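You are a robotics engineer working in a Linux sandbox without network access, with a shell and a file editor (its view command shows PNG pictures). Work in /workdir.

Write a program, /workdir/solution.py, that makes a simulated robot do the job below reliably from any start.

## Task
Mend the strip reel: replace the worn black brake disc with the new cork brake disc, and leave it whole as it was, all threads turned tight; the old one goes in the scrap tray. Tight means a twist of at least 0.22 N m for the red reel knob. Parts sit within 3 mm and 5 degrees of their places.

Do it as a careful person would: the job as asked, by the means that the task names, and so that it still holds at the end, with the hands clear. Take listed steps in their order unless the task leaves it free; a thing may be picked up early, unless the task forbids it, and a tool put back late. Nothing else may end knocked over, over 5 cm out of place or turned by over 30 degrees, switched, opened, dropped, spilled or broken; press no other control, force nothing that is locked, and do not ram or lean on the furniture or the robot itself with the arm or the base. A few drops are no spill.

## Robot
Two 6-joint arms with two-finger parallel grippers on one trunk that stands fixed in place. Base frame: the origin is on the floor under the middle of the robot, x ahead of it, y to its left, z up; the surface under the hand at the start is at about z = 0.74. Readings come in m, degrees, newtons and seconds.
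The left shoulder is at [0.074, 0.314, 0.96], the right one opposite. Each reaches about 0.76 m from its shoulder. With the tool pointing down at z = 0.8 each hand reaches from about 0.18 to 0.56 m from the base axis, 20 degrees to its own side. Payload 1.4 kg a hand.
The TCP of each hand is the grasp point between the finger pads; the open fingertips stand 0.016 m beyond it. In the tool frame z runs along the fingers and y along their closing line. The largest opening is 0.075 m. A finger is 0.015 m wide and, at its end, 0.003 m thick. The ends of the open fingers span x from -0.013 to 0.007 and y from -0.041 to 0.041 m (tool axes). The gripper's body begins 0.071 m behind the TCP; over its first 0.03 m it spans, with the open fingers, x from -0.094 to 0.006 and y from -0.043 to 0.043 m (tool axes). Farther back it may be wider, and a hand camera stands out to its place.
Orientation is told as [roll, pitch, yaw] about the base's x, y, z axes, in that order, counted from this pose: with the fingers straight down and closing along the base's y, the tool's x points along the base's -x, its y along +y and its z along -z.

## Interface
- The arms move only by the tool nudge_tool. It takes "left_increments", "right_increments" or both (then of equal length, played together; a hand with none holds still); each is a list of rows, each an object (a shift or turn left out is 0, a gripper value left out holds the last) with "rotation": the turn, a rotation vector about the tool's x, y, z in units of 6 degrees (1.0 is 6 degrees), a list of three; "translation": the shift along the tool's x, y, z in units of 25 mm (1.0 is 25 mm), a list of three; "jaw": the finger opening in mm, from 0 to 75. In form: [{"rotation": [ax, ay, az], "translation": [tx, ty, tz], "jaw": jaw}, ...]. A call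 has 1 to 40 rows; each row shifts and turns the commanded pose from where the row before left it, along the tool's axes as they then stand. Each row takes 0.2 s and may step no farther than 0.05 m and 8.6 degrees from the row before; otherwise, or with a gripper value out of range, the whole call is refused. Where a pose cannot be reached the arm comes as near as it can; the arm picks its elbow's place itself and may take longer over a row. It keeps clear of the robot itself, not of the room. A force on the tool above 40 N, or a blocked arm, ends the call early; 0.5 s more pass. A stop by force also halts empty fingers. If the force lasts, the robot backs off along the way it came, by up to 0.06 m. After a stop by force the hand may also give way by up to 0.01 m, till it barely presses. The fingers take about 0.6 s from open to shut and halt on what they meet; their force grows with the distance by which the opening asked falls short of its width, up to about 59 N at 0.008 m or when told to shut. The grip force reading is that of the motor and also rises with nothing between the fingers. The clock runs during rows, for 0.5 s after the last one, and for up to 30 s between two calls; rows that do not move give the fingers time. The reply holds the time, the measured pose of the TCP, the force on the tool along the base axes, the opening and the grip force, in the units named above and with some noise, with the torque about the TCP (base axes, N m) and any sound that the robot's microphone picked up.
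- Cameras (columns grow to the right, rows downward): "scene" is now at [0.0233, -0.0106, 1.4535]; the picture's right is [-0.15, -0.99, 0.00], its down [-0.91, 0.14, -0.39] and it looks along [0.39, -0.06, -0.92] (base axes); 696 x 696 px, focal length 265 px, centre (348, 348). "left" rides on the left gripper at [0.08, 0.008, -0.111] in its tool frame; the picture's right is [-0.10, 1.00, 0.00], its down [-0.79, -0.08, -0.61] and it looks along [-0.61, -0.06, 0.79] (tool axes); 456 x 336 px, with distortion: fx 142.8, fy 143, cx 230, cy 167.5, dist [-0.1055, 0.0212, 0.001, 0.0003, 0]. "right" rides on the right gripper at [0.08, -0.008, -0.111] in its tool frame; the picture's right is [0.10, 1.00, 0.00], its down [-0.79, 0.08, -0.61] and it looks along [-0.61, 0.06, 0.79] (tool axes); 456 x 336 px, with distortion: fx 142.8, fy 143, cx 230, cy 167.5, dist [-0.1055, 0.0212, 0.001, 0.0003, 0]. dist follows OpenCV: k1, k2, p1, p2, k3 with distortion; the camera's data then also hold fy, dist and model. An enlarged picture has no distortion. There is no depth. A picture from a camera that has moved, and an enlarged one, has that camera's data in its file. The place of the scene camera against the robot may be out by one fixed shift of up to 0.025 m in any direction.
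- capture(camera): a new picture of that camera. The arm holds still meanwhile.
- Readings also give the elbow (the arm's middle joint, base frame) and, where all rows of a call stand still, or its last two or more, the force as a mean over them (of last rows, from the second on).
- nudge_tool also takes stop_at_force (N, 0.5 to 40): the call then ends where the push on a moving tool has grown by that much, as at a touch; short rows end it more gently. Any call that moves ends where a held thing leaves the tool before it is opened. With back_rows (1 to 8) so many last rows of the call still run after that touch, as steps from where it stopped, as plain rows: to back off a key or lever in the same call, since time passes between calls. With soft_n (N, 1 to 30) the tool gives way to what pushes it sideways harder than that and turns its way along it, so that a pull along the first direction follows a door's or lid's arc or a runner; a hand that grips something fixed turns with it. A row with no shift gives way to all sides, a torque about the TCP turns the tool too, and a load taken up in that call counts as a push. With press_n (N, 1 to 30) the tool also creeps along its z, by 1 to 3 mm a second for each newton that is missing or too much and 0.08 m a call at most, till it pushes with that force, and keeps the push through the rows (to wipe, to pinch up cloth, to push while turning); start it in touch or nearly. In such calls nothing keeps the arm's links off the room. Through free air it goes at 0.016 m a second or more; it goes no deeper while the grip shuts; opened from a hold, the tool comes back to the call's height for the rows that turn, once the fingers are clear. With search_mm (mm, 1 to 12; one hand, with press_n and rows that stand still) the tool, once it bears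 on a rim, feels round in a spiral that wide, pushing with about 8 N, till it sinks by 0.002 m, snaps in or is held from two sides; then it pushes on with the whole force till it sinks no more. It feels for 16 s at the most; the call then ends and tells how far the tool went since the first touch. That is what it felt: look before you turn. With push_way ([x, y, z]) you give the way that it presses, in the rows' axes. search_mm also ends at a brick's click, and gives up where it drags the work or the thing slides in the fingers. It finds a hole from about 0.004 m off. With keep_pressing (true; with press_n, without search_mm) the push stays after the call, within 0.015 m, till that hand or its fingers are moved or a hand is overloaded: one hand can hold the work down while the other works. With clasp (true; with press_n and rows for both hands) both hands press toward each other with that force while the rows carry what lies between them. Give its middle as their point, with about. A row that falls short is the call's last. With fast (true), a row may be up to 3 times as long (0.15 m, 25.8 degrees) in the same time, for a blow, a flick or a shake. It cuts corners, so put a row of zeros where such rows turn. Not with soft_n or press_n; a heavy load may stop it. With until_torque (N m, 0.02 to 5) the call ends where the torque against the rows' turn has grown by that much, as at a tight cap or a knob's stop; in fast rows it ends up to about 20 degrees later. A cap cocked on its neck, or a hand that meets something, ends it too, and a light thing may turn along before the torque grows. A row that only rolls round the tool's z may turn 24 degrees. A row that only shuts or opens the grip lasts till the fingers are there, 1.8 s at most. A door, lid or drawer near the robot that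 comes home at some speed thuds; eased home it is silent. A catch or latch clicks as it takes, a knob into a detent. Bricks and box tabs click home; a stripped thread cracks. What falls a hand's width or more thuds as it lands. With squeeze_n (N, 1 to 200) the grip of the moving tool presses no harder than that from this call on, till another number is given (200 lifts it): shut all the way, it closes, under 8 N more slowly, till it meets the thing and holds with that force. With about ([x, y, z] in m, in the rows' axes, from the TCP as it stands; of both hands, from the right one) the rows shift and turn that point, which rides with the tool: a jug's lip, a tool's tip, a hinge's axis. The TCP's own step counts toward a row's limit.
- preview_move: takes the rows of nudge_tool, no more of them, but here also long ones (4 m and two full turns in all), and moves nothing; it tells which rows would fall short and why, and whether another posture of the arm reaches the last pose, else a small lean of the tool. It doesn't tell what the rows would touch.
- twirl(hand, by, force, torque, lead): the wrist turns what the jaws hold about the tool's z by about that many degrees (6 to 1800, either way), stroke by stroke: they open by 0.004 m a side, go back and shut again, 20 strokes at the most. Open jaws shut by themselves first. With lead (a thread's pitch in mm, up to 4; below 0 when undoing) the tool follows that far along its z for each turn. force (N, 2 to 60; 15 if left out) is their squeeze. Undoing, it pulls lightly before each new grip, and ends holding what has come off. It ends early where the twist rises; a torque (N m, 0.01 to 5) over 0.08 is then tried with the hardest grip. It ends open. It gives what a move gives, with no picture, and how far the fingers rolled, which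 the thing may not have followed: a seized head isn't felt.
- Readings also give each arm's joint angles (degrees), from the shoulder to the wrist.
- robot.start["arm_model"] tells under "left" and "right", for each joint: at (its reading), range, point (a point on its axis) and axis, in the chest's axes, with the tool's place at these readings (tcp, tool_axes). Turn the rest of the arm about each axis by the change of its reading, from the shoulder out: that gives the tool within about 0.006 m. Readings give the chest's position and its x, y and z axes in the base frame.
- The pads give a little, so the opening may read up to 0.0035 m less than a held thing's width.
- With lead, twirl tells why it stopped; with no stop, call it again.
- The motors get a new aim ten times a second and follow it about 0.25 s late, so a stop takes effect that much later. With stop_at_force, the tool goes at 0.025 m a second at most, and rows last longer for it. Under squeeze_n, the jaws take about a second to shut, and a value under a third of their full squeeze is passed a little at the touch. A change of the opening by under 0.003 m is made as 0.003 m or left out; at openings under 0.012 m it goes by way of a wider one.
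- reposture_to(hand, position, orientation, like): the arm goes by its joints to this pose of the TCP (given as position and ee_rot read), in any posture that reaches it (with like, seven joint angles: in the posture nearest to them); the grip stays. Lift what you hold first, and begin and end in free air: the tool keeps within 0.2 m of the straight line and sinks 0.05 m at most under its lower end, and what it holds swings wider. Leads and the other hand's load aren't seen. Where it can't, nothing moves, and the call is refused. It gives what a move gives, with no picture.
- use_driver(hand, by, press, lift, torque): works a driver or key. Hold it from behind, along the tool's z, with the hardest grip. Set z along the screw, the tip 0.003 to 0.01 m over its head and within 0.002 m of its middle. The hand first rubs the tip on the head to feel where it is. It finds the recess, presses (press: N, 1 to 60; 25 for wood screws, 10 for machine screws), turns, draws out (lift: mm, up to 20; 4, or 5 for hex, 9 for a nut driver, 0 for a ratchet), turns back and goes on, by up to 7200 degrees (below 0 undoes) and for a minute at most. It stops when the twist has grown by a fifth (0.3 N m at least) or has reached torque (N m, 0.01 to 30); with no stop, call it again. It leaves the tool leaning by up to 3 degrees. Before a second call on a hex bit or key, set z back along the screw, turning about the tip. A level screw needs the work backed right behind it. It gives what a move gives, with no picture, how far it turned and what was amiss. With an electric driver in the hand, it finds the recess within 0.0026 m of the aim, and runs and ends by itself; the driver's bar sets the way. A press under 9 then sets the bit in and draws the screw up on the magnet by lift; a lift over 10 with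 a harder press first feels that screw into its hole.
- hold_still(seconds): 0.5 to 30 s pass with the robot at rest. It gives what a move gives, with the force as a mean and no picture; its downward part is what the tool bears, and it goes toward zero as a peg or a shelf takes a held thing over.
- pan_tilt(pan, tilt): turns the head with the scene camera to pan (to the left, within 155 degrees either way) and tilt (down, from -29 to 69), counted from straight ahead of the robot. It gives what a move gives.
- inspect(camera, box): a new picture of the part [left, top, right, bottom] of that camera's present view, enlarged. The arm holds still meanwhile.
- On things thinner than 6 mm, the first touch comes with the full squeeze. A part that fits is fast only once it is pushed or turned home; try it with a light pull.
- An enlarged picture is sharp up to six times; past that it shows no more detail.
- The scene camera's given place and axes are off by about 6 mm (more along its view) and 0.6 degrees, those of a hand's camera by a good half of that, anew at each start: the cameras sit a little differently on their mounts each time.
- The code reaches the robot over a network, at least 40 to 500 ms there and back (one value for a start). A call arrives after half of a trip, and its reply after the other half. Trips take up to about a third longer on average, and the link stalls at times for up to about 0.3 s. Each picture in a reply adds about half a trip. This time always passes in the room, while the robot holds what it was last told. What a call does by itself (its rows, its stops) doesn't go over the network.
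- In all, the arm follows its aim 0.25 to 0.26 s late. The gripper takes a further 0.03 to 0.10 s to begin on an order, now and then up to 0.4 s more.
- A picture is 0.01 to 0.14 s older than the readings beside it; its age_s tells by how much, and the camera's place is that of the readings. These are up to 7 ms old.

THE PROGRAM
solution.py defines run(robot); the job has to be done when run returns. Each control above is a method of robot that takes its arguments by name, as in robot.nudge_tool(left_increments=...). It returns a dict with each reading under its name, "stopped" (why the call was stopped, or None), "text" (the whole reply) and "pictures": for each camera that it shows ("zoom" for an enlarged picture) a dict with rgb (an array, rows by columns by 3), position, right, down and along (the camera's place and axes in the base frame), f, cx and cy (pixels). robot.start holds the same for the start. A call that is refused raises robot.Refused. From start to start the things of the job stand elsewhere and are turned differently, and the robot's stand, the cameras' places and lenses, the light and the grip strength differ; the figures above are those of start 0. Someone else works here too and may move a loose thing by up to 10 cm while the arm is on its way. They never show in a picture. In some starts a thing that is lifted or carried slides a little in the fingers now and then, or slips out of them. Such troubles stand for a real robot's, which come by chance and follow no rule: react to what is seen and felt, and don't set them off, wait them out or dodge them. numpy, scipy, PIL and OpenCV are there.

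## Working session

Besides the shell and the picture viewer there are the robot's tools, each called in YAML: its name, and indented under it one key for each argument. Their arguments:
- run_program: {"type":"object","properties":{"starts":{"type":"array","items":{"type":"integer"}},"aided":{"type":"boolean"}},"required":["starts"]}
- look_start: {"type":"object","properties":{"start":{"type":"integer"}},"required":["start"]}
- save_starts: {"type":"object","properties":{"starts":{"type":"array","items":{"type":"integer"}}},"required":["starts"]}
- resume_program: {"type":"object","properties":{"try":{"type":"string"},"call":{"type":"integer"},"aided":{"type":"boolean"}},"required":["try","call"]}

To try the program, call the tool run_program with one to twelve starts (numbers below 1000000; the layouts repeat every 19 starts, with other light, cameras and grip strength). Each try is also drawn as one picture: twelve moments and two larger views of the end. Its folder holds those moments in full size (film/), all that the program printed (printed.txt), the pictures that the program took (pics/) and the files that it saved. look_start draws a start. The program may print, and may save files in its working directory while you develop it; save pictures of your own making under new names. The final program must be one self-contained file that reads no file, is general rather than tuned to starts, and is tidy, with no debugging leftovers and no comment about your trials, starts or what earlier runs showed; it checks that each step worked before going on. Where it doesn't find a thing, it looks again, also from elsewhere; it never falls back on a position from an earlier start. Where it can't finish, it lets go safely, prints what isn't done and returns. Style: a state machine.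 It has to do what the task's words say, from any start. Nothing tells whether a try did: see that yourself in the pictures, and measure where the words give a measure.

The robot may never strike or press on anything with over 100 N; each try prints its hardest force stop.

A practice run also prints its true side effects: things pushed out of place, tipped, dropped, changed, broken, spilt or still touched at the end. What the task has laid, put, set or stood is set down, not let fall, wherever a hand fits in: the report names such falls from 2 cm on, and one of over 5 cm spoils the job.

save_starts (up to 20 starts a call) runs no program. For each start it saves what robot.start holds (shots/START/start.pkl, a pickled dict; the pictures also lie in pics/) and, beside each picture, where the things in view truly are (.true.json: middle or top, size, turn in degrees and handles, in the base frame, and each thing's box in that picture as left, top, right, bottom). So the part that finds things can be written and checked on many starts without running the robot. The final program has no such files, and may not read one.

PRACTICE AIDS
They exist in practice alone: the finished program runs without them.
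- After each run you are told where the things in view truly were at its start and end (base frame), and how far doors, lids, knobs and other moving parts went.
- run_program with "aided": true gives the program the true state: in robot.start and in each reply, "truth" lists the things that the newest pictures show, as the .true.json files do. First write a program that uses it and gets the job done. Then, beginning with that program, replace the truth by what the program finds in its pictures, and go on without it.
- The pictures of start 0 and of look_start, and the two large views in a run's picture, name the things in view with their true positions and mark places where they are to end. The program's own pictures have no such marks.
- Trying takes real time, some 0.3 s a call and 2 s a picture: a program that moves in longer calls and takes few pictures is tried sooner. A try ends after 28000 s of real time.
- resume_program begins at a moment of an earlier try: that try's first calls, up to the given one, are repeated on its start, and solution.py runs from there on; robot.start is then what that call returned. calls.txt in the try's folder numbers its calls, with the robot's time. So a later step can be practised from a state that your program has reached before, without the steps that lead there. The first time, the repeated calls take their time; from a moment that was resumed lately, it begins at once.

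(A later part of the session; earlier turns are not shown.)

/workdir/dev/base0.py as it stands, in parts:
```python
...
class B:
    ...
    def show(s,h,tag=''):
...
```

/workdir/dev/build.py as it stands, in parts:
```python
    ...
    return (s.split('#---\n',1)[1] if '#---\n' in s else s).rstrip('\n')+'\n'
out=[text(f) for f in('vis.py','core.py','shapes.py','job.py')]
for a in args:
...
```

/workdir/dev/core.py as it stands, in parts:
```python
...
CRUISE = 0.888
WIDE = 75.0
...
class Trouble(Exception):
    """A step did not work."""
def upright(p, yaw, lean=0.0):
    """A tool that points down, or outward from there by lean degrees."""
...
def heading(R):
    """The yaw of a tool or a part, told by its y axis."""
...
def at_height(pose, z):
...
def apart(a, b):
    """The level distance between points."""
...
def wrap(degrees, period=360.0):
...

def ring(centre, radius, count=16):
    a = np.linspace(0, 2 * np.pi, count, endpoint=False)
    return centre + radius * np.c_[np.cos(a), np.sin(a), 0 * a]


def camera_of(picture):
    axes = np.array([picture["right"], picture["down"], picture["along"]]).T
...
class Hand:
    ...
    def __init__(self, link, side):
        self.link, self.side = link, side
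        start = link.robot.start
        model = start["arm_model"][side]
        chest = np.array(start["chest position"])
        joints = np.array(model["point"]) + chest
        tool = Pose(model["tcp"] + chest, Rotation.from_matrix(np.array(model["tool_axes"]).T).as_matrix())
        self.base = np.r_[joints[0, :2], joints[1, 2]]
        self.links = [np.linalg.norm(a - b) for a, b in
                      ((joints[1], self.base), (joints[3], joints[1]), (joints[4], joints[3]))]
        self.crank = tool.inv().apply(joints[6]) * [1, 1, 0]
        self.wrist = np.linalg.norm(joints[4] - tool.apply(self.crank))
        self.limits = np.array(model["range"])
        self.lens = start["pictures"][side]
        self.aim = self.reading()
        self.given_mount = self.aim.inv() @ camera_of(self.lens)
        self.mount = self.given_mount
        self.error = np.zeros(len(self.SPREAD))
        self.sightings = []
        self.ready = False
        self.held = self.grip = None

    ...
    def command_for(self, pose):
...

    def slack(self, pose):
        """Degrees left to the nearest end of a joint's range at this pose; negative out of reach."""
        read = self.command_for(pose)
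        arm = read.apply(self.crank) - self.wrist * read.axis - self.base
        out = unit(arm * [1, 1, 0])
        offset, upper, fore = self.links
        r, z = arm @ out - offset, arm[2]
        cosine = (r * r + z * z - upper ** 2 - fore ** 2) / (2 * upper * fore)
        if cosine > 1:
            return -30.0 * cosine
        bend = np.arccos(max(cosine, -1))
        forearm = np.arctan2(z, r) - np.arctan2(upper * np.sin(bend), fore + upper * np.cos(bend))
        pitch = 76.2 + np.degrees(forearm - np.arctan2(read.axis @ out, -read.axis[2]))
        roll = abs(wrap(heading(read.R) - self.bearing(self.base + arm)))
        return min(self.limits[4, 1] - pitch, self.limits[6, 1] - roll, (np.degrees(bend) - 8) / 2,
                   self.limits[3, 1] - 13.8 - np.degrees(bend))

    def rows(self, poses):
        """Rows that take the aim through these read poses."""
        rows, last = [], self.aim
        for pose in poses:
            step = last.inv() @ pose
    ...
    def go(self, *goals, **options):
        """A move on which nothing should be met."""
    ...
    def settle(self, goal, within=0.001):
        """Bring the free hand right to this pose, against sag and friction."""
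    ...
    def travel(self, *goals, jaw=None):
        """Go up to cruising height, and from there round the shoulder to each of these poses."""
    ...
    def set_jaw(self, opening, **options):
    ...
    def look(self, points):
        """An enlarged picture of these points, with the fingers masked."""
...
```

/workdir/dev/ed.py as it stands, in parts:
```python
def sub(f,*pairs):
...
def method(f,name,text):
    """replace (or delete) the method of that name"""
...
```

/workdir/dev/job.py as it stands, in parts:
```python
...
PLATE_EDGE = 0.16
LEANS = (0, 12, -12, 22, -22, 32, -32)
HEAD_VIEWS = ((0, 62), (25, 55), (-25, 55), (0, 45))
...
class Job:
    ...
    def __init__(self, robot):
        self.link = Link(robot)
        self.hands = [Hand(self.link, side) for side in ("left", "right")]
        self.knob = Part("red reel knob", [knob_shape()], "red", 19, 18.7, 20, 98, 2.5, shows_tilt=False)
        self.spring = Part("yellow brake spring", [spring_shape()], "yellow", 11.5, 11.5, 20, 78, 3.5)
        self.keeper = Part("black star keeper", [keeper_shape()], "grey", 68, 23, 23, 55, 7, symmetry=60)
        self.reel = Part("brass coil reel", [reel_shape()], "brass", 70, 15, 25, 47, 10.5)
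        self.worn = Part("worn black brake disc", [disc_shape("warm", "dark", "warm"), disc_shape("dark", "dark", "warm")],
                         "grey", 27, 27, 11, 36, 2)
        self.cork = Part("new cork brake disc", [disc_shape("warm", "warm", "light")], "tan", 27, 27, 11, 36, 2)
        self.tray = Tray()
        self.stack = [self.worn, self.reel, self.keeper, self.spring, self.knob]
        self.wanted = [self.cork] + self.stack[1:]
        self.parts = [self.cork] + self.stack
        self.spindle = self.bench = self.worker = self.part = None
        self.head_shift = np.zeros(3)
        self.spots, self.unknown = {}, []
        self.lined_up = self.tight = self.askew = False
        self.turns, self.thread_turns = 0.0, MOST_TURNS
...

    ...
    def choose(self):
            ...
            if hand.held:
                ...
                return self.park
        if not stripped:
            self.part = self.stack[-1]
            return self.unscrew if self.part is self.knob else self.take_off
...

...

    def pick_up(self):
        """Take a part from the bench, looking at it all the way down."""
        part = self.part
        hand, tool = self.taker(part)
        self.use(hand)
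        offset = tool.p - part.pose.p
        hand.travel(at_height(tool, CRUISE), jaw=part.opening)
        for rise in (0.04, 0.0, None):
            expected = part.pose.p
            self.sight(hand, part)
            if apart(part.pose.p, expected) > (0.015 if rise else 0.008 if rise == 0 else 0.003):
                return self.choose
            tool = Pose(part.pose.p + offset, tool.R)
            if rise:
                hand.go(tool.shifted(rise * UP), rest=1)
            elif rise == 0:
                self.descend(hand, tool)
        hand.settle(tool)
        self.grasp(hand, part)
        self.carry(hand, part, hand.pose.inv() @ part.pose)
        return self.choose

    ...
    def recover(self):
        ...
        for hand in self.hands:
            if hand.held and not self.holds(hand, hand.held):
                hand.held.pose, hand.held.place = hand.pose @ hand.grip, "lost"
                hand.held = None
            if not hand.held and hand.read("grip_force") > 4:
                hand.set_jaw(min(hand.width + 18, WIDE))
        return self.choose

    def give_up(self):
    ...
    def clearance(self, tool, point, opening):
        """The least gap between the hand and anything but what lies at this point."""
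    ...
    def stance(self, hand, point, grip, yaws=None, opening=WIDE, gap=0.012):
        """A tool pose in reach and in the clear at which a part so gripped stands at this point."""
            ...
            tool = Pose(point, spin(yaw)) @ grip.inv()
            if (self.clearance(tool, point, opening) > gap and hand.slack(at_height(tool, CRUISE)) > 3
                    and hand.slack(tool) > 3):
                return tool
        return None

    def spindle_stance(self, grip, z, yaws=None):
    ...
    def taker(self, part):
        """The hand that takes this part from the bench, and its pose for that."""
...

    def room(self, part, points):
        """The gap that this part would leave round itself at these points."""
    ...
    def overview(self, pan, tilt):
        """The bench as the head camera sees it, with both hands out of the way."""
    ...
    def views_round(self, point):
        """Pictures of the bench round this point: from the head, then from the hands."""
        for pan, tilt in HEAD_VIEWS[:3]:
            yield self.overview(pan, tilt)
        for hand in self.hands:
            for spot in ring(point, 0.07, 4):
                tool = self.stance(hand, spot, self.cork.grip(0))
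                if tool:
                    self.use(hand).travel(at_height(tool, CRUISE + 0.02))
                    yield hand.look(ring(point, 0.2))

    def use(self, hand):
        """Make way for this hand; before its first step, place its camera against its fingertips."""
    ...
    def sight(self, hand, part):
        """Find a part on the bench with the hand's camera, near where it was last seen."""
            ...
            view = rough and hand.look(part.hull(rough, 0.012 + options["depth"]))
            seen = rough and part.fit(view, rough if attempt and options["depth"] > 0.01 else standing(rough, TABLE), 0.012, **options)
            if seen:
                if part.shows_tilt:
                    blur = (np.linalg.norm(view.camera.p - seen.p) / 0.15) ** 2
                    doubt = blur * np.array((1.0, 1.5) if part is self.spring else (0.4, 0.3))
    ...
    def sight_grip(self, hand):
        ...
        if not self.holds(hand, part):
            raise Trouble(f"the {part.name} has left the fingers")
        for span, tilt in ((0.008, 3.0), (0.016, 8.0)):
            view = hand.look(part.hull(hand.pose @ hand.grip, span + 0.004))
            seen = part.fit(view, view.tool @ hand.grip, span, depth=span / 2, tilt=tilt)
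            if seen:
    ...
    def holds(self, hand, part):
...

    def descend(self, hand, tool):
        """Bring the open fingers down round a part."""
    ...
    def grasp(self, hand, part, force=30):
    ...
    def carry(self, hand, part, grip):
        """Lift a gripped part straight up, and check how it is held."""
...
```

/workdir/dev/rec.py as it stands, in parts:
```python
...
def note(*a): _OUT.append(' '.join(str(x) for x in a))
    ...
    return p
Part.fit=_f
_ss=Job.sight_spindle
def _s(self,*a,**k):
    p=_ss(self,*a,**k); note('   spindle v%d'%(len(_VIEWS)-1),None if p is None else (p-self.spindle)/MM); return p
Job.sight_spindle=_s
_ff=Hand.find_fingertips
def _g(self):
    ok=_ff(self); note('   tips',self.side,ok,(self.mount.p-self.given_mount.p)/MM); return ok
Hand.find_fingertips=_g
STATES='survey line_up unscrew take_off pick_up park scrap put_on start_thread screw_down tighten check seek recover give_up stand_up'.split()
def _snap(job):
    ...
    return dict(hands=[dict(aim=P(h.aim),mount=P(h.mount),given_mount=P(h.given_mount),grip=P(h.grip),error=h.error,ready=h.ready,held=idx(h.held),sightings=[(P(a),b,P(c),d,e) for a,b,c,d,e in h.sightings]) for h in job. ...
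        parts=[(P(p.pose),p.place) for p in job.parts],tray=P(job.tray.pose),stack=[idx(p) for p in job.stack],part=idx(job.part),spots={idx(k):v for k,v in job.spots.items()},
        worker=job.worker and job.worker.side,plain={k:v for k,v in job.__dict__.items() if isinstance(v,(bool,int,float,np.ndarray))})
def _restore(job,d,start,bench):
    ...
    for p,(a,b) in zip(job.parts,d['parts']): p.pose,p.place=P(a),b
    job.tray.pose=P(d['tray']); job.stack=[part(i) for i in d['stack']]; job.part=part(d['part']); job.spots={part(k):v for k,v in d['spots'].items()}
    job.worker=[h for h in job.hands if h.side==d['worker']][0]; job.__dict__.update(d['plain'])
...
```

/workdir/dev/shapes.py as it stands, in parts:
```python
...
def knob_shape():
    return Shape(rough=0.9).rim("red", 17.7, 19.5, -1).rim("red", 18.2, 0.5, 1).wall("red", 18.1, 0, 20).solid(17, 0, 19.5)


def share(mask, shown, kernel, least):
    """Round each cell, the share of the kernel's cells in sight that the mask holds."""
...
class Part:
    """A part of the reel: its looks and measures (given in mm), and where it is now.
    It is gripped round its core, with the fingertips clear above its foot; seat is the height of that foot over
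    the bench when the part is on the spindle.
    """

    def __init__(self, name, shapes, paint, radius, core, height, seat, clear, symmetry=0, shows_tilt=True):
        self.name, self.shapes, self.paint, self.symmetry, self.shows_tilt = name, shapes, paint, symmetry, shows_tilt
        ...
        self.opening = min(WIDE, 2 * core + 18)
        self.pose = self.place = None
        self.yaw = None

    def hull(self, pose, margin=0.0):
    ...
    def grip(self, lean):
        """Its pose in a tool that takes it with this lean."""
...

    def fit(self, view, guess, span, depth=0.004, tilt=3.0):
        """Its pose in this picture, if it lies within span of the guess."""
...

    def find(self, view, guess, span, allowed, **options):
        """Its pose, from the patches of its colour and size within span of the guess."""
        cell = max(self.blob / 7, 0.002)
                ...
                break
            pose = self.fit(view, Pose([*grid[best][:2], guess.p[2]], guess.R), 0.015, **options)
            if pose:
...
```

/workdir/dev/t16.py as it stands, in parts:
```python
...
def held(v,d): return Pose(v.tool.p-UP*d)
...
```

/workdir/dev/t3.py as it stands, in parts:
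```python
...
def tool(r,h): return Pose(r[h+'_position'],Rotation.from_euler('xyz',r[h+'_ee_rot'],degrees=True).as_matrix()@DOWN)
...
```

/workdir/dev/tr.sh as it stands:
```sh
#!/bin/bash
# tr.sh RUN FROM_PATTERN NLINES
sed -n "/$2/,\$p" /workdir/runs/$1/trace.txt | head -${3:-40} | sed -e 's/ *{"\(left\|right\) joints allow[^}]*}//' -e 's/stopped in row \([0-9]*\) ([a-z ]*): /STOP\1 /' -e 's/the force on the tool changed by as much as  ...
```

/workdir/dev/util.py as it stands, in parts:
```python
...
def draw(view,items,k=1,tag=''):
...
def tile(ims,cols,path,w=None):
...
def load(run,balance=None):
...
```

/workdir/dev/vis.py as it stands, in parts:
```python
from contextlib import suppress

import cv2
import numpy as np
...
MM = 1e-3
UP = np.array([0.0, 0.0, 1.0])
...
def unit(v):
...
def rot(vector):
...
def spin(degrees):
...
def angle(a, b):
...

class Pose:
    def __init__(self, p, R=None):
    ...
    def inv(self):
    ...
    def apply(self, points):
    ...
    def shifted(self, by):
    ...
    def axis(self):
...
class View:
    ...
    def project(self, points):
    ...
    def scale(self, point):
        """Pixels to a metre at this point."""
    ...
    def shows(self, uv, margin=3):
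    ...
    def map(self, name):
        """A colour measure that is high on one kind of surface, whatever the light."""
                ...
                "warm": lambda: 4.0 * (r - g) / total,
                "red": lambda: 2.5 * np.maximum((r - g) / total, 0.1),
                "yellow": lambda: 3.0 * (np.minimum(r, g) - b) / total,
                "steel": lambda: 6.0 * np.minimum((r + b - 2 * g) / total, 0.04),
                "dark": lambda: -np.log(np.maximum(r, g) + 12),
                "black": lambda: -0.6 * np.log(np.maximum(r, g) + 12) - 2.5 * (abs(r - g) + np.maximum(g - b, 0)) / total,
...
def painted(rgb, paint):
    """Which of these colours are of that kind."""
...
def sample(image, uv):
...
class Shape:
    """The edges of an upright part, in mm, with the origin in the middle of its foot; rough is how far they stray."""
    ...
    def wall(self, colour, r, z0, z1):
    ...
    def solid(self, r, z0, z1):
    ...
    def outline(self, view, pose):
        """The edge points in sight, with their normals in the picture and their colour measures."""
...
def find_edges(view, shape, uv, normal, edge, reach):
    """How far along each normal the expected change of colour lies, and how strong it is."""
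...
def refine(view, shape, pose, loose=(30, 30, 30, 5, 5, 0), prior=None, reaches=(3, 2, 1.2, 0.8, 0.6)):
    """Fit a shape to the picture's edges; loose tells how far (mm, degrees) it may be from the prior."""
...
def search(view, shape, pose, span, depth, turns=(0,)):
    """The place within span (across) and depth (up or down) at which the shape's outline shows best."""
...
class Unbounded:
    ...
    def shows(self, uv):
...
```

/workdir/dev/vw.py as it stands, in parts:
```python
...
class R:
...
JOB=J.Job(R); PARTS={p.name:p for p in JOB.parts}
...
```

View /workdir/v/a.png

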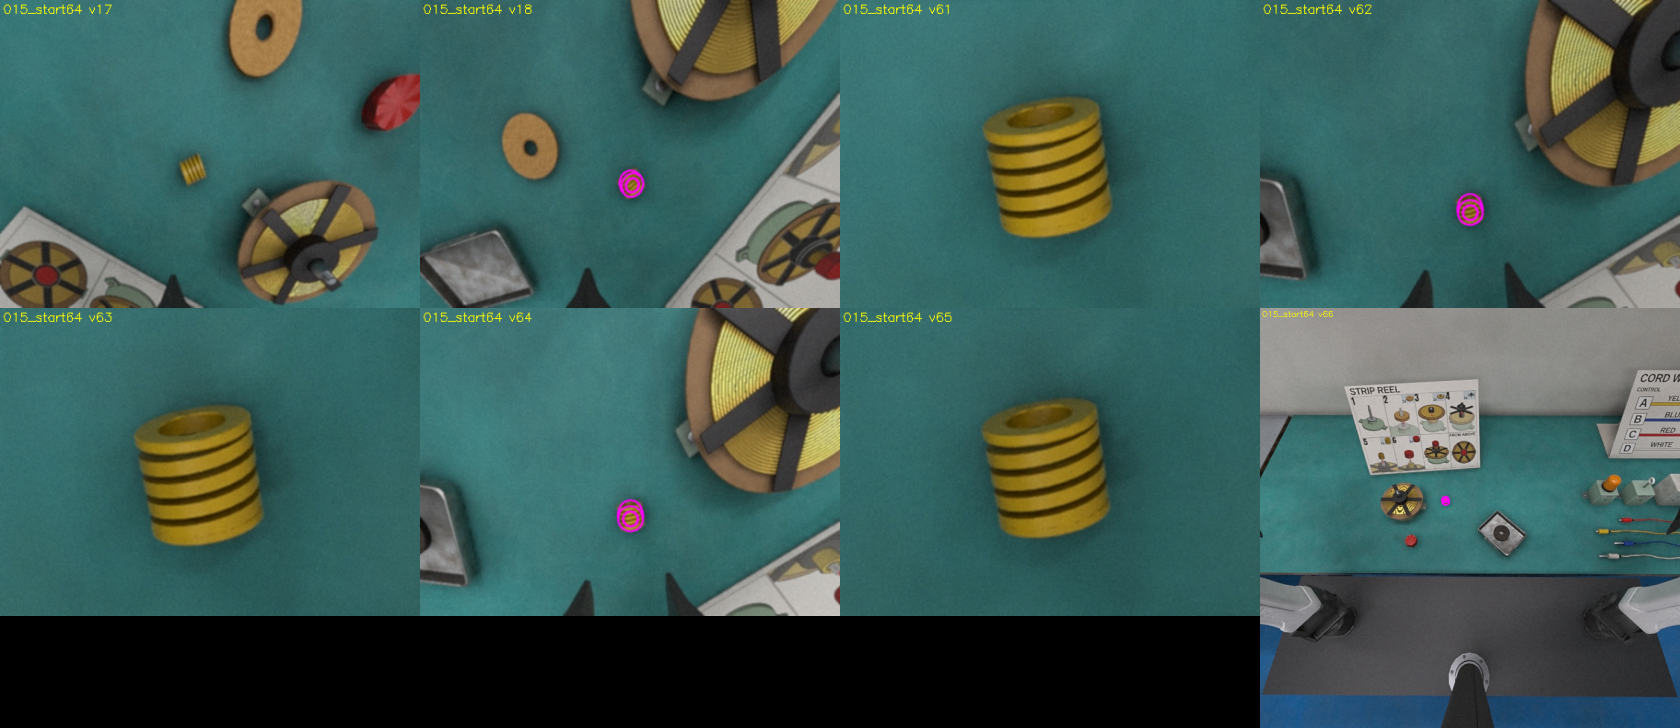

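```bash
cd /workdir/dev; python3 - <<'E'
from ed import *
method('vis.py','rim','''
    def rim(self, colour, r, z, half=0, hole=False):
        """A circle: all of it, the half towards the camera (1) or the other half (-1)."""
        def points(eye):
            out = ring(0, 1, int(np.clip(3 * r, 40, 160)))
            out = out[half * (out @ eye - r) >= 0]
            return out * r + UP * z, np.cross(UP, out), -out if hole else out
        self.edges.append((colour, points))
        return self

    def end(self, colour, r, z, facing, hole=False):
        """What shows of a cylinder's end from any side: its part of the outline, or the hole in it."""
        def points(eye):
            out = ring(0, 1, 40)
            seen = facing * (eye[2] - z) / np.linalg.norm(eye)
            out = out[:40 * (seen > 0.3)] if hole else out[(out @ eye > r) != (seen > 0)]
            return out * r + UP * z, np.cross(UP, out), -out if hole else out + UP * facing
        self.edges.append((colour, points))
        return self

    def laid(self, r):
        """This cylinder, given round its middle, as it lies on its side along x."""
        lying = Pose(UP * r, rot([0, np.pi / 2, 0]))

        def points(eye, make):
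            where, along, out = make(lying.inv().apply(eye))
            return lying.apply(where), along @ lying.R.T, out @ lying.R.T
        self.edges = [(colour, partial(points, make=make)) for colour, make in self.edges]
        return self
''')
sub('vis.py',("from contextlib import suppress\n","from contextlib import suppress\nfrom functools import partial\n"),
("class Pose:","""def ring(centre, radius, count=16):
    a = np.linspace(0, 2 * np.pi, count, endpoint=False)
    return centre + radius * np.c_[np.cos(a), np.sin(a), 0 * a]


class Pose:"""))
sub('core.py',("""def ring(centre, radius, count=16):
    a = np.linspace(0, 2 * np.pi, count, endpoint=False)
    return centre + radius * np.c_[np.cos(a), np.sin(a), 0 * a]


""",""),
("""        self.wrist = np.linalg.norm(joints[4] - tool.apply(self.crank))
""","""        self.wrist = np.diff(np.r_[tool.inv().apply(joints[4:6])[:, 2], 0])
"""))
method('core.py','slack','''
    def slack(self, pose):
        """Degrees left to the nearest end of a joint's range at this pose; negative out of reach."""
        read = self.command_for(pose)
        hub = read.apply(self.crank) - self.wrist[1] * read.axis - self.base
        out = unit(hub * [1, 1, 0])
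        side = np.cross(UP, out)
        down = unit(read.axis - (read.axis @ side) * side)
        arm = hub - self.wrist[0] * down
        offset, upper, fore = self.links
        r, z = arm @ out - offset, arm[2]
        cosine = (r * r + z * z - upper ** 2 - fore ** 2) / (2 * upper * fore)
        if cosine > 1:
            return -30.0 * cosine
        bend = np.arccos(max(cosine, -1))
        forearm = np.arctan2(z, r) - np.arctan2(upper * np.sin(bend), fore + upper * np.cos(bend))
        pitch = 76.2 + np.degrees(forearm - np.arctan2(down @ out, -down[2]))
        roll = angle(-read.R[:, 0], np.cross(down, side))
        return min(self.limits[4, 1] - pitch, self.limits[6, 1] - roll, (np.degrees(bend) - 8) / 2,
                   self.limits[3, 1] - 13.8 - np.degrees(bend))
''')
sub('shapes.py',("def share(mask",'''def lying_shape(colour, r, length, bore=None, rough=0.0):
    shape = Shape(rough).wall(colour, r, -length / 2, length / 2)
    for facing in (-1, 1):
        shape.end(colour, r, facing * (length / 2 - 0.4), facing)
        if bore:
            shape.end("light", bore, facing * (length / 2 - 0.4), facing, hole=True)
    return shape.laid(r)


def share(mask'''),
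("""    the bench when the part is on the spindle.
""","""    the bench when the part is on the spindle. If it lies on its side, the x of its pose runs from foot to top.
"""),
("symmetry=0, shows_tilt=True):","symmetry=0, shows_tilt=True, lying=None):"),
("""        self.pose = self.place = None
        self.yaw = None
""","""        self.lying, self.lies = lying, False
        self.pose = self.place = self.yaw = None
"""),
("pose = self.fit(view, Pose([*grid[best][:2], guess.p[2]], guess.R), 0.015, **options)","pose = self.fit_resting(view, Pose([*grid[best][:2], guess.p[2]], guess.R), 0.015, **options)"))
method('shapes.py','fit','''
    def match(self, view, shape, guess, span, depth, tilt, turns):
        """The pose within span of the guess at which this shape fits best, and the share of its edges that show."""
        pose = search(view, shape, guess, span, depth, turns)
        loose = (20, 20, 2 * depth / MM, tilt, tilt, 5 if len(turns) > 1 else 0)
        pose, matched = refine(view, shape, pose, loose, Pose(guess.p, pose.R))
        uv = view.project(pose.apply(ring(UP * self.face, 0.8 * self.blob, 40)))
        colours = sample(view.rgb, uv[:, None])[view.shows(uv), 0]
        return pose, matched if len(colours) >= 8 and painted(colours, self.paint).mean() > 0.35 else 0.0

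    def fit(self, view, guess, span, depth=0.004, tilt=3.0, least=0.55):
        """Its pose in this picture, if it stands within span of the guess."""
        turns = np.arange(0, self.symmetry, 5) - self.symmetry / 2 if self.symmetry else (0,)
        for shape in self.shapes:
            pose, matched = self.match(view, shape, guess, span, depth, tilt * self.shows_tilt, turns)
            if matched > least:
                return pose
        return None
''')
E
cat > t27.py <<'E'
from vw import *
from job import *
import os,time
L={'spring':lying_shape('yellow',11.5,20,6.8),'knob':lying_shape('red',18.1,20,rough=.9)}
ims=[]
for run in sorted(os.listdir('../runs')):
    if not run.startswith('015'): continue
    log,V=load(run); out=[]
    for i,v in enumerate(V):
        if not v.fits or (run.endswith('64') and i>70): continue
        name,p,g=v.fits[0]; k=name.split()[-1]
        if k not in L or g[0][2]>.745: continue
        part=PARTS[name]; g=Pose(*g)
        p1,m1=part.match(v,part.shapes[0],g,.012,.004,2*part.shows_tilt,(0,)); t=time.time()
        p2,m2=part.match(v,L[k],g,.012,.004,0,np.arange(-90,90,15))
        out.append('%s%d %.2f/%.2f'%(k[0],i,m1,m2)+(' y%.0f px%.1f'%(heading(p2.R),v.scale(g.p)*MM) if run.endswith('64') else ''))
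        if run.endswith('64') and i in(14,17,61,62): ims.append(draw(v,[(L[k],p2)]))
    print(run,' | '.join(out))
print(time.time()-t)
tile(ims,4,'../v/a.png',400)
E
python3 t27.py
```

```text
015_start57 k9 0.92/0.70 | s14 0.90/0.21 | s66 0.98/0.20 | s67 0.91/0.32 | s68 0.95/0.24 | k74 0.72/0.43 | k75 0.71/0.53 | k76 0.71/0.58
015_start58 k10 0.74/0.45 | s15 0.91/0.25 | s64 0.98/0.15 | s65 0.93/0.32 | s66 0.96/0.31 | k72 0.66/0.45 | k73 0.64/0.50 | k74 0.70/0.62
015_start59 k10 0.70/0.42 | s15 0.93/0.27 | s64 0.97/0.22 | s65 0.93/0.35 | s66 0.94/0.24 | k72 0.73/0.45 | k73 0.66/0.48 | k74 0.58/0.55
015_start60 k10 0.78/0.48 | s15 0.97/0.32 | s64 0.97/0.22 | s65 0.97/0.32 | s66 0.90/0.24 | k72 0.85/0.38 | k73 0.74/0.47 | k74 0.82/0.52
015_start61 k10 0.78/0.52 | s15 0.91/0.22 | s69 0.96/0.18 | s70 0.92/0.18 | s71 0.92/0.28 | k77 0.84/0.45 | k78 0.74/0.37 | k79 0.69/0.55
015_start62 k10 0.67/0.52 | s15 0.92/0.35 | s61 0.97/0.22 | s62 0.92/0.30 | s63 0.90/0.33 | k69 0.82/0.43 | k70 0.66/0.48 | k71 0.68/0.53
015_start63 k10 0.79/0.50 | s15 0.95/0.35 | s67 0.98/0.22 | s68 0.95/0.33 | s69 0.99/0.32 | k75 0.74/0.40 | k76 0.66/0.55 | k77 0.72/0.57
015_start64 k10 0.59/0.50 y14 px4.3 | s14 0.47/0.82 y-40 px0.5 | s15 0.48/0.83 y-115 px0.5 | s16 0.47/0.80 y-40 px0.6 | s17 0.54/0.72 y-116 px1.0 | s18 0.63/0.85 y-26 px1.0 | s61 0.26/0.73 y-26 px5.2 | s62 0.62/1.00 y-26 px1.1 | s63 0.25/0.80 y-26 px5.2 | s64 0.55/1.00 y-26 px1.1 | s65 0.20/0.77 y-26 px5.2 | s66 0.59/0.95 y-40 px0.5 | s67 0.27/0.68 y-26 px5.1 | s68 0.63/1.00 y-26 px1.1 | s69 0.22/0.73 y-26 px5.3 | s70 0.59/1.00 y-26 px1.1
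0.10498285293579102
```

```bash
cd /workdir/dev; cat > t28.py <<'E'
from vw import *
from job import *
knob=JOB.knob; ims=[]
for run,idx in (('015_start59',(74,)),('015_start64',(10,)),('015_start62',(73,74)),('015_start58',(72,73)),('015_start57',(74,75))):
    log,V=load(run)
    for i in idx:
        v=V[i]; name,p,g=v.fits[0]; g=Pose(*g); sh=knob.shapes[0]
        p,m=knob.match(v,sh,g,.012,.004,0,(0,))
        pts,uv,n,e=sh.outline(v,p); k=v.scale(p.p)*MM; off,st=find_edges(v,sh,uv,n,e,2*.9*k)
        im=draw(v,[],1,'%s v%d %.2f'%(run,i,m))
        for u,nn,o,s in zip(uv,n,off,st):
            cv2.circle(im,tuple(np.rint(u).astype(int)),1,(255,255,255),-1)
            cv2.circle(im,tuple(np.rint(u+nn*o).astype(int)),2,(0,255,0) if s>.105 and abs(o)<.9*k else (0,255,255) if s>.105 else (255,0,0),-1)
        ims.append(im)
tile(ims,4,'../v/a.png',420)
E
python3 t28.py
```

```text
(no output)
```

View /workdir/v/a.png

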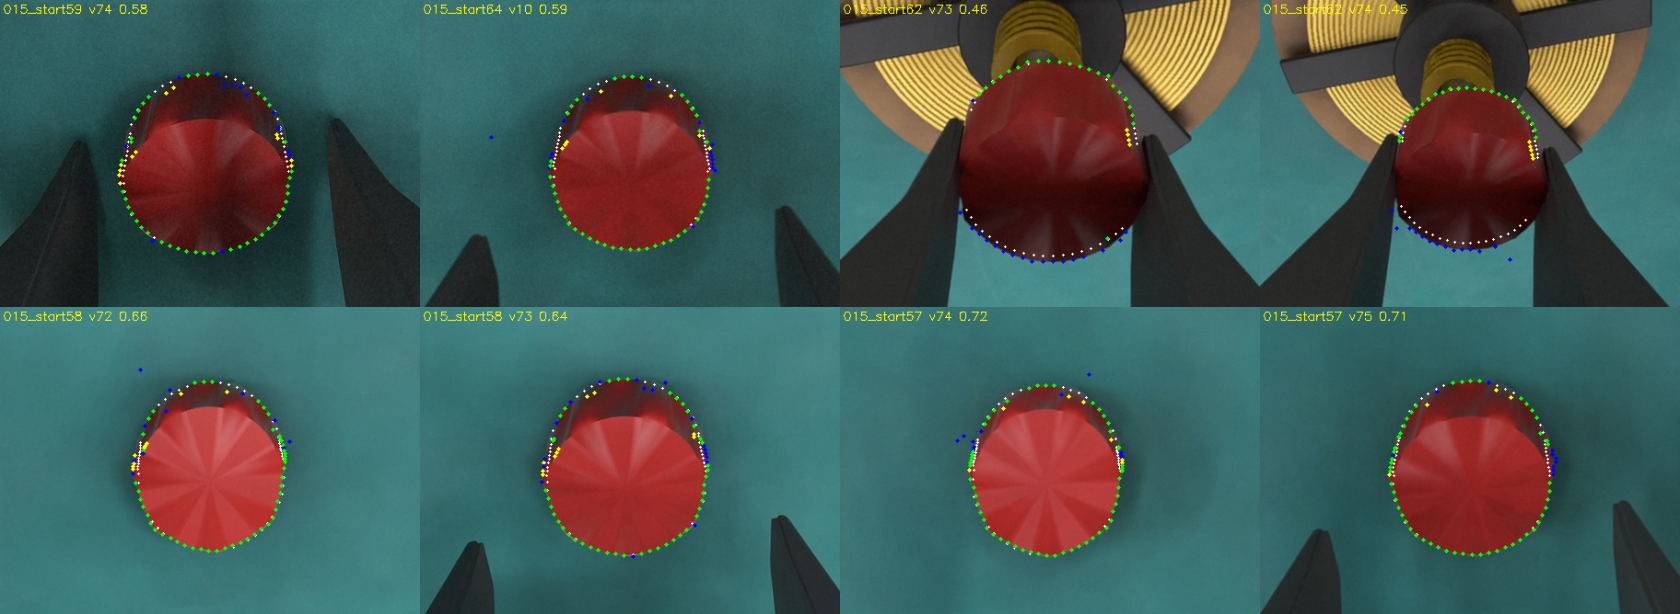

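```bash
cd /workdir/dev; cat > t29.py <<'E'
from vw import *
from job import *
import os
knob=JOB.knob
def ks(c): return Shape(rough=0.9).rim(c, 17.7, 19.5, -1).rim(c, 18.2, 0.5, 1).wall(c, 18.1, 0, 20).solid(17, 0, 19.5)
L=lying_shape('warm',18.1,20,rough=.9)
R={'bench':[],'held':[],'seat':[]}
for run in sorted(os.listdir('../runs')):
    if not run.startswith(('015','014')): continue
    log,V=load(run)
    for i,v in enumerate(V):
        if not v.fits or v.name=='scene' or len(v.fits)>1: continue
        name,p,g=v.fits[0]
        if name!=knob.name: continue
        g=Pose(*g); kind='bench' if g.p[2]<.745 else 'seat' if abs(g.p[2]-.838)<1e-4 else 'held'
        (p1,m1),(p2,m2)=[knob.match(v,ks(c),g,.008,.004,0,(0,)) for c in('red','warm')]
        m3=knob.match(v,L,g,.012,.004,0,np.arange(-90,90,15))[1] if kind=='bench' else 0
        R[kind].append(np.r_[m1,m2,m3,(p1.p-g.p)[2]/MM,(p2.p-g.p)[2]/MM,np.linalg.norm((p1.p-p2.p)[:2])/MM])
for k,a in R.items():
    a=np.array(a); print(k,len(a),'red,warm,lying,dz red,dz warm,dxy'); print(np.percentile(a,[0,10,50,90,100],axis=0))
E
python3 t29.py
```

```text
bench 166 red,warm,lying,dz red,dz warm,dxy
[[ 0.55  0.86  0.37 -5.11 -3.72  0.  ]
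 [ 0.66  0.89  0.42 -2.73 -1.24  0.05]
 [ 0.78  0.94  0.5  -0.57  0.38  0.73]
 [ 0.9   0.99  0.62  1.51  3.73  1.37]
 [ 0.99  1.    0.75  3.08  4.82  1.81]]
held 71 red,warm,lying,dz red,dz warm,dxy
[[  0.47   0.87   0.   -14.8  -13.52   0.  ]
 [  0.69   0.93   0.    -1.37  -0.73   0.07]
 [  0.79   0.98   0.     0.14   0.37   0.27]
 [  0.89   1.     0.     3.18   3.66   0.75]
 [  0.95   1.     0.     3.81   4.07   1.69]]
seat 7 red,warm,lying,dz red,dz warm,dxy
[[ 0.84  0.82  0.   -0.51 -0.38  0.03]
 [ 0.84  0.85  0.   -0.44 -0.35  0.04]
 [ 0.88  0.91  0.    1.25  1.5   0.06]
 [ 0.9   0.92  0.    1.78  1.83  0.24]
 [ 0.91  0.93  0.    1.85  1.95  0.3 ]]
```

```bash
cd /workdir/dev; python3 - <<'E'
from ed import *
sub('vis.py',("""                "red": lambda: 2.5 * np.maximum((r - g) / total, 0.1),
""",""),("""                "steel": lambda: 6.0 * np.minimum((r + b - 2 * g) / total, 0.04),
""",""))
sub('shapes.py',("""Shape(rough=0.9).rim("red", 17.7, 19.5, -1).rim("red", 18.2, 0.5, 1).wall("red", 18.1, 0, 20).solid(17, 0, 19.5)""",
"""Shape(rough=0.9).rim("warm", 17.7, 19.5, -1).rim("warm", 18.2, 0.5, 1).wall("warm", 18.1, 0, 20).solid(17, 0, 19.5)"""),
("def fit(self, view, guess, span, depth=0.004, tilt=3.0, least=0.55):","def fit(self, view, guess, span, depth=0.004, tilt=3.0):"),
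("if matched > least:","if matched > 0.55:"),
("""    def find(self, view, guess, span, allowed, **options):
        \"\"\"Its pose, from the patches""",'''    def fit_resting(self, view, guess, span, depth=0.004, tilt=3.0):
        """Its pose on the bench, be it standing or on its side."""
        if not self.lying:
            return self.fit(view, guess, span, depth, tilt)
        pose, matched = self.match(view, self.shapes[0], guess, span, depth, tilt * self.shows_tilt, (0,))
        laid, laid_matched = self.match(view, self.lying, guess, span, depth, 0, np.arange(-90, 90, 15))
        if max(matched, laid_matched - 0.05) <= 0.55:
            return None
        self.lies = laid_matched - 0.05 > matched
        if not self.lies:
            return pose
        towards = unit(laid.inv().apply(view.camera.p))[0]
        if self.capped and abs(towards) > 0.35:
            middle, around = (sample(view.map("light"), view.project(laid.apply(
                ring(0, r)[:, ::-1] + [np.sign(towards) * self.height / 2, 0, self.core]))[:, None]) for r in (0.002, 0.01))
            if (np.median(middle) < np.median(around) - 0.25) == (towards > 0):
                return Pose(laid.p, laid.R @ spin(180))
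        return laid

    def find(self, view, guess, span, allowed, **options):
        """Its pose, from the patches'''),
("shows_tilt=True, lying=None):","shows_tilt=True,\n                 lying=None, capped=False):"),
("self.lying, self.lies = lying, False","self.lying, self.capped, self.lies = lying, capped, False"),
)
sub('job.py',
("""19, 18.7, 20, 98, 2.5, shows_tilt=False)""","""19, 18.7, 20, 98, 2.5, shows_tilt=False,
                         lying=lying_shape("warm", 18.1, 20, rough=0.9), capped=True)"""),
("""11.5, 11.5, 20, 78, 3.5)""","""11.5, 11.5, 20, 78, 3.5,
                           lying=lying_shape("yellow", 11.5, 20, bore=6.8))"""),
("LEANS = (","TIPPING_LEANS = (35, -27)\nTIPPING_PADS = np.array([-4.0, 0.0, 9.5]) * MM\nLEANS = ("),
("""        if not stripped:
            self.part = self.stack[-1]""","""        for self.part in self.parts:
            if self.part.place == "bench" and self.part.lies:
                return self.stand_up
        if not stripped:
            self.part = self.stack[-1]"""),
("seen = rough and part.fit(view, rough if attempt","seen = rough and part.fit_resting(view, rough if attempt"),
("                if part.shows_tilt:\n","                if part.shows_tilt and not part.lies:\n"),
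("""            raise Trouble(f"the {part.name} has left the fingers")
""","""            raise Trouble(f"the {part.name} has left the fingers")
        if part.lies:
            return
"""),
("""            if hand.held and not self.holds(hand, hand.held):
                hand.held.pose, hand.held.place = hand.pose @ hand.grip, "lost"
                hand.held = None
            if not hand.held and hand.read("grip_force") > 4:
                hand.set_jaw(min(hand.width + 18, WIDE))
""","""            if hand.held and not self.holds(hand, hand.held):
                hand.held.pose, hand.held.place = hand.pose @ hand.grip, "lost"
                hand.held = None
                hand.set_jaw(WIDE)
            elif not hand.held and hand.read("grip_force") > 4:
                hand.set_jaw(min(hand.width + 18, WIDE))
"""),
("""            if (self.clearance(tool, point, opening) > gap and hand.slack(at_height(tool, CRUISE)) > 3
                    and hand.slack(tool) > 3):
                return tool
        return None
""",'''            if self.suits(hand, tool, point, opening, gap):
                return tool
        return None

    def suits(self, hand, tool, point, opening, gap):
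        """Whether the hand can come straight down to this pose, at what lies at this point."""
        return min(hand.slack(tool), hand.slack(at_height(tool, CRUISE))) > 3 and self.clearance(tool, point, opening) > gap
'''),
("""    def room(self, part, points):""",'''    def tipper(self, part):
        """The hand and the pose that take a lying part, and the lean with which that hand then stands it up."""
        middle = part.pose.p + part.core * UP
        for gap in (0.012, 0.003):
            for hand in sorted(self.hands, key=lambda hand: hand is not self.worker):
                for take, put in (TIPPING_LEANS, TIPPING_LEANS[::-1]):
                    for flip in (0,) if part.capped else (0, 180):
                        tool = upright(middle, heading(part.pose.R) + flip + 180 * (take > put), take) @ Pose(-TIPPING_PADS)
                        if self.suits(hand, tool, part.pose.p, part.opening, gap):
                            return hand, tool, put
        raise Trouble(f"the {part.name} lies on its side where no hand can stand it up")

    def room(self, part, points):'''),
("""        for pan, tilt in HEAD_VIEWS[:3]:
            yield self.overview(pan, tilt)
        for hand in self.hands:
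            for spot in ring(point, 0.07, 4):
                tool = self.stance(hand, spot, self.cork.grip(0))
                if tool:
                    self.use(hand).travel(at_height(tool, CRUISE + 0.02))
                    yield hand.look(ring(point, 0.2))
""","""        for pan, tilt in HEAD_VIEWS[:3]:
            yield self.overview(pan, tilt)
        for hand in self.hands:
            for spot in ring(point, 0.07, 4):
                tool = self.stance(hand, spot, self.cork.grip(0))
                if tool:
                    self.use(hand).travel(at_height(tool, CRUISE + 0.02), jaw=None if hand.held else WIDE)
                    yield hand.look(ring(point, 0.2))
"""),
("""    def descend(self, hand, tool):""",'''    def reach_for(self, hand, part, tool):
        """Bring the open fingers round a part on the bench, looking all the way; tells whether it stayed as it was."""
        offset, lay, yaw = tool.p - part.pose.p, part.lies, heading(part.pose.R)
        self.use(hand).travel(at_height(tool, CRUISE), jaw=part.opening)
        for rise, leeway in ((0.04, 0.015), (0.0, 0.008), (None, 0.003)):
            expected = part.pose.p
            self.sight(hand, part)
            turned = abs(wrap(heading(part.pose.R) - yaw, 360 if part.capped else 180))
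            if apart(part.pose.p, expected) > leeway or part.lies != lay or (lay and turned > 7):
                return False
            tool = Pose(part.pose.p + offset, tool.R)
            if rise:
                hand.go(tool.shifted(rise * UP), rest=1)
            elif rise == 0:
                self.descend(hand, tool)
        hand.settle(tool)
        return True

    def descend(self, hand, tool):'''),
)
method('job.py','pick_up','''
    def pick_up(self):
        """Take a part from the bench."""
        part = self.part
        hand, tool = self.taker(part)
        if self.reach_for(hand, part, tool):
            self.grasp(hand, part)
            self.carry(hand, part, hand.pose.inv() @ part.pose)
        return self.choose

    def stand_up(self):
        """Take a part that lies on its side, so as to set it down on the edge of its foot."""
        part = self.part
        hand, tool, lean = self.tipper(part)
        if self.reach_for(hand, part, tool):
            self.grasp(hand, part)
            left = np.radians(90 - np.ptp(TIPPING_LEANS))
            middle = UP * (part.core * np.sin(left) + part.height / 2 * np.cos(left))
            self.carry(hand, part, (upright(middle, 0, lean) @ Pose(-TIPPING_PADS)).inv())
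        return self.choose
''')
E
python3 build.py; grep -n "^==" ../runs/015_start64/trace.txt | sed -n 5,10p; python3 - <<'E'
import pickle
S,_,_=pickle.load(open('/workdir/runs/015_start64/snap.pkl','rb')); print({k:v[0] for k,v in S.items() if k<170})
E
sed -n 138,146p ../runs/015_start64/calls.txt | cut -c1-100
```

```text
133:== take_off spring call 129 t288
144:== park spring call 139 t301
148:== recover spring call 141 t306
149:== seek spring call 141 t306
165:== take_off keeper call 155 t329
176:== park keeper call 165 t343
{20: 'unscrew', 121: 'park', 129: 'take_off', 139: 'park', 141: 'seek', 155: 'take_off', 165: 'park'}
138 301.3 s nudge_tool
139 301.5 s inspect
140 303.8 s nudge_tool
141 305.8 s nudge_tool
142 313.1 s nudge_tool
143 314.2 s pan_tilt
144 314.4 s capture
145 314.6 s inspect
146 316.4 s pan_tilt
```

```bash
cd /workdir/dev; sed -i "s/parts=\[(P(p.pose),p.place) for p in job.parts\],/parts=[(P(p.pose),p.place) for p in job.parts],more=[(p.yaw,p.lies) for p in job.parts],/; s/^    job.tray.pose=P(d\['tray'\]);/    for p,(a,b) in zip(job.parts,d.get('more',[])): p.yaw,p.lies=a,b\n&/" rec.py
python3 - <<'E'
from ed import *
sub('rec.py',("""Part.fit=_f
""","""Part.fit=_f
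_fr=Part.fit_resting
def _f2(self,view,guess,span,*a,**k):
    p=_fr(self,view,guess,span,*a,**k)
    if self.lying:
        view.fits.append((self.name,None if p is None else (p.p,p.R),(guess.p,guess.R)))
        note('   fit v%d'%(len(_VIEWS)-1),self.name.split()[-1],'NONE' if p is None else '%s d %s tilt %s yaw %.0f'%(p.p/MM,(p.p-guess.p)/MM,np.degrees(p.axis[:2]),heading(p.R)),'LIES'*self.lies)
    return p
Part.fit_resting=_f2
"""))
E
python3 build.py resume=015_start64:141
```

```text
(no output)
```

resume_program:
  try: "015_start64"
  call: 141

```text
start 64: the program crashed; ended at 315 s after 4 calls; force stops 0; side effects: none; picture: runs/016_start64/film.png
truly, at the start (base frame, m): new cork brake disc middle [0.341, 0.068, 0.745], turned 25.0 degrees; brass coil reel middle [0.427, 0.23, 0.799], turned -90.0 degrees; black star keeper middle [0.427, 0.23, 0.806], turned -90.0 degrees; red reel knob middle [0.427, 0.23, 0.848], turned -90.0 degrees; scrap tray top [0.325, -0.104, 0.744], turned -135.0 degrees; yellow plug middle [0.335, -0.442, 0.747], turned 1.0 degrees; white plug middle [0.251, -0.442, 0.747], turned 1.0 degrees; scrap tray middle [0.325, -0.104, 0.752], turned -135.0 degrees; strip reel leaflet middle [0.678, 0.181, 0.873], turned -85.0 degrees
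truly, at the end (base frame, m): new cork brake disc middle [0.341, 0.068, 0.745], turned 25.0 degrees; brass coil reel middle [0.427, 0.23, 0.799], turned -90.0 degrees; black star keeper middle [0.427, 0.23, 0.806], turned -90.0 degrees; yellow brake spring middle [0.448, 0.089, 0.751], turned -116.0 degrees; red reel knob middle [0.297, 0.191, 0.75], turned 4.0 degrees; scrap tray top [0.325, -0.104, 0.744], turned -135.0 degrees; white plug middle [0.251, -0.442, 0.747], turned 1.0 degrees; yellow plug middle [0.335, -0.442, 0.747], turned 1.0 degrees
calls 4 t 314 cpu 1
Traceback (most recent call last):
  File "solution.py", line 1713, in run
    try: job.run()
         ~~~~~~~^^
  File "solution.py", line 924, in run
    state = state()
  File "solution.py", line 1685, in g
    try: return f(self)
                ~^^^^^^
  File "solution.py", line 1196, in seek
    seen = part.find(view, last, span, self.vacant(part), depth=0.008, tilt=1.0)
  File "solution.py", line 799, in find
    pose = self.fit_resting(view, Pose([*grid[best][:2], guess.p[2]], guess.R), 0.015, **options)
  File "solution.py", line 1653, in _f2
    note('   fit v%d'%(len(_VIEWS)-1),self.name.split()[-1],'NONE' if p is None else '%s d %s tilt %s yaw %.0f'%(p.p/MM,(p.p-guess.p)/MM,np.degrees(p.axis[:2]),heading(p.R)),'LIES'*self.lies)
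                                                                                                                                                                              ~~~~~~^~~~~~~~~~
TypeError: can't multiply sequence by non-int of type 'numpy.bool'
```

```bash
cd /workdir/dev; sed -i "s/'LIES'\*self.lies/'LIES'*int(self.lies)/" rec.py; python3 build.py resume=015_start64:141
```

```text
(no output)
```

resume_program:
  try: "015_start64"
  call: 141

```text
start 64: the program ran to its end; ended at 357 s after 23 calls; force stops 0; side effects: none; picture: runs/017_start64/film.png
truly, at the start (base frame, m): new cork brake disc middle [0.341, 0.068, 0.745], turned 25.0 degrees; brass coil reel middle [0.427, 0.23, 0.799], turned -90.0 degrees; black star keeper middle [0.427, 0.23, 0.806], turned -90.0 degrees; red reel knob middle [0.427, 0.23, 0.848], turned -90.0 degrees; scrap tray top [0.325, -0.104, 0.744], turned -135.0 degrees; yellow plug middle [0.335, -0.442, 0.747], turned 1.0 degrees; white plug middle [0.251, -0.442, 0.747], turned 1.0 degrees; scrap tray middle [0.325, -0.104, 0.752], turned -135.0 degrees; strip reel leaflet middle [0.678, 0.181, 0.873], turned -85.0 degrees
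truly, at the end (base frame, m): new cork brake disc middle [0.341, 0.068, 0.745], turned 25.0 degrees; brass coil reel middle [0.427, 0.23, 0.799], turned -90.0 degrees; black star keeper middle [0.427, 0.23, 0.806], turned -90.0 degrees; yellow brake spring middle [0.222, 0.498, 0.75], turned -48.0 degrees; red reel knob middle [0.297, 0.191, 0.75], turned 4.0 degrees; scrap tray top [0.325, -0.104, 0.744], turned -135.0 degrees; white plug middle [0.251, -0.442, 0.747], turned 1.0 degrees; yellow plug middle [0.335, -0.442, 0.747], turned 1.0 degrees
The yellow brake spring is nowhere in sight.
Not done: the new cork brake disc is not on the spindle; the yellow brake spring is not on the spindle; the red reel knob is not on the spindle; the worn black brake disc is not in the tray; the knob is not turned tight.
calls 23 t 357 cpu 3
```

```bash
cd /workdir/dev; ./tr.sh 017_start64 '== seek' 48
```

```text
== seek spring call 0 t305
 #1 t313 l n33 p [219.5 500.2 978.9] yaw 30.1 F [-0.9, -0.9, -0.4] Tz 0.01 w 21.5 29.9 
 fit v0 spring NONE 
 fit v1 spring NONE 
 fit v2 spring NONE 
 #11 t324 l n21 p [491.3 103.4 911.7] yaw 45.2 F [-1.5, 0.8, -0.5] Tz -0.01 w 74.8 0.0 {'heard': 'thud'}
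 #13 t329 l n16 p [419.2 38.2 905.9] yaw -55.5 F [-1.1, 0.7, -0.1] Tz 0.03 w 74.8 0.1 
 #15 t336 l n32 p [221.3 500.7 979.7] yaw 29.8 F [-0.2, -0.7, 0.6] Tz -0.02 w 74.8 0.1 
 #16 t341 r n19 p [ 419.4 -196.2 908.3] yaw 16.2 F [-1.4, -0.5, -1.0] Tz 0.0 w 75.0 0.0 
 #17 t342 r n4 p [ 419.3 -195.3 840.5] yaw 16.1 F [-0.5, -0.1, 0.1] Tz 0.01 w 75.0 0.1 
 tips right True [-0.6 2.8 4. ]
 #19 t347 r n18 p [421.6 26.1 905.5] yaw -47.7 F [1.7, 1.8, 0.8] Tz 0.01 w 75.0 0.2 
== give_up spring call 20 t347
 #21 t348 l n2 p [221.2 500.8 979.8] yaw 29.8 F [-0.2, -0.3, 0.7] Tz 0.01 w 74.8 0.1 
 #22 t349 r n2 p [421.5 26. 905.5] yaw -47.7 F [1.7, 2.1, 0.9] Tz -0.03 w 75.0 0.0 
 #23 t357 r n36 p [ 219.3 -499.1 982.6] yaw -30.5 F [0.7, -1.1, -0.1] Tz 0.0 w 75.0 0.0 
```

```bash
cd /workdir/dev; cat > x2.py <<'E'
def experiment(job):
    job.part=job.spring; state=job.pick_up
    for _ in range(14):
        try: state=state()
        except Trouble as e: print(e); state=job.recover
        if state.__name__=='take_off': break
E
python3 build.py resume=015_start64:155 x2.py
```

```text
(no output)
```

resume_program:
  try: "015_start64"
  call: 155

```text
start 64: the program ran to its end; ended at 334 s after 6 calls; force stops 0; side effects: none; picture: runs/018_start64/film.png
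truly, at the start (base frame, m): new cork brake disc middle [0.341, 0.068, 0.745], turned 25.0 degrees; brass coil reel middle [0.427, 0.23, 0.799], turned -90.0 degrees; black star keeper middle [0.427, 0.23, 0.806], turned -90.0 degrees; red reel knob middle [0.427, 0.23, 0.848], turned -90.0 degrees; scrap tray top [0.325, -0.104, 0.744], turned -135.0 degrees; yellow plug middle [0.335, -0.442, 0.747], turned 1.0 degrees; white plug middle [0.251, -0.442, 0.747], turned 1.0 degrees; scrap tray middle [0.325, -0.104, 0.752], turned -135.0 degrees; strip reel leaflet middle [0.678, 0.181, 0.873], turned -85.0 degrees
truly, at the end (base frame, m): new cork brake disc middle [0.341, 0.068, 0.745], turned 25.0 degrees; brass coil reel middle [0.427, 0.23, 0.799], turned -90.0 degrees; black star keeper middle [0.427, 0.23, 0.806], turned -90.0 degrees; yellow brake spring middle [0.421, 0.039, 0.75], turned -131.0 degrees; red reel knob middle [0.297, 0.191, 0.75], turned 4.0 degrees; scrap tray top [0.325, -0.104, 0.744], turned -135.0 degrees; white plug middle [0.251, -0.442, 0.747], turned 1.0 degrees; strip reel leaflet middle [0.678, 0.181, 0.873], turned -85.0 degrees; yellow plug middle [0.335, -0.442, 0.747], turned 1.0 degrees; scrap tray middle [0.325, -0.104, 0.752], turned -135.0 degrees
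calls 6 t 333 cpu 3
```

```bash
cd /workdir/dev; ./tr.sh 018_start64 '== ' 48
```

```text
== pick_up spring call 0 t329
 #1 t331 l n6 p [444.7 87.2 888.7] yaw -29.1 F [3.5, -1.8, 0.2] Tz -0.01 w 41.1 0.0 {'heard': 'thud'}
 fit v0 spring NONE 
 fit v1 spring NONE 
 #4 t333 l n2 p [444.5 87.2 888.6] yaw -29.1 F [0.8, -1.2, 0.0] Tz 0.04 w 41.1 0.0 
 fit v2 spring [418.8 37.9 741.7] d [-0.8 0.1 1.7] tilt [-0.1 0.5] yaw -27 
 fit v3 spring [418.9 37.5 740.6] d [ 0.2 -0.4 0.6] tilt [-0.1 0.7] yaw -27 
```

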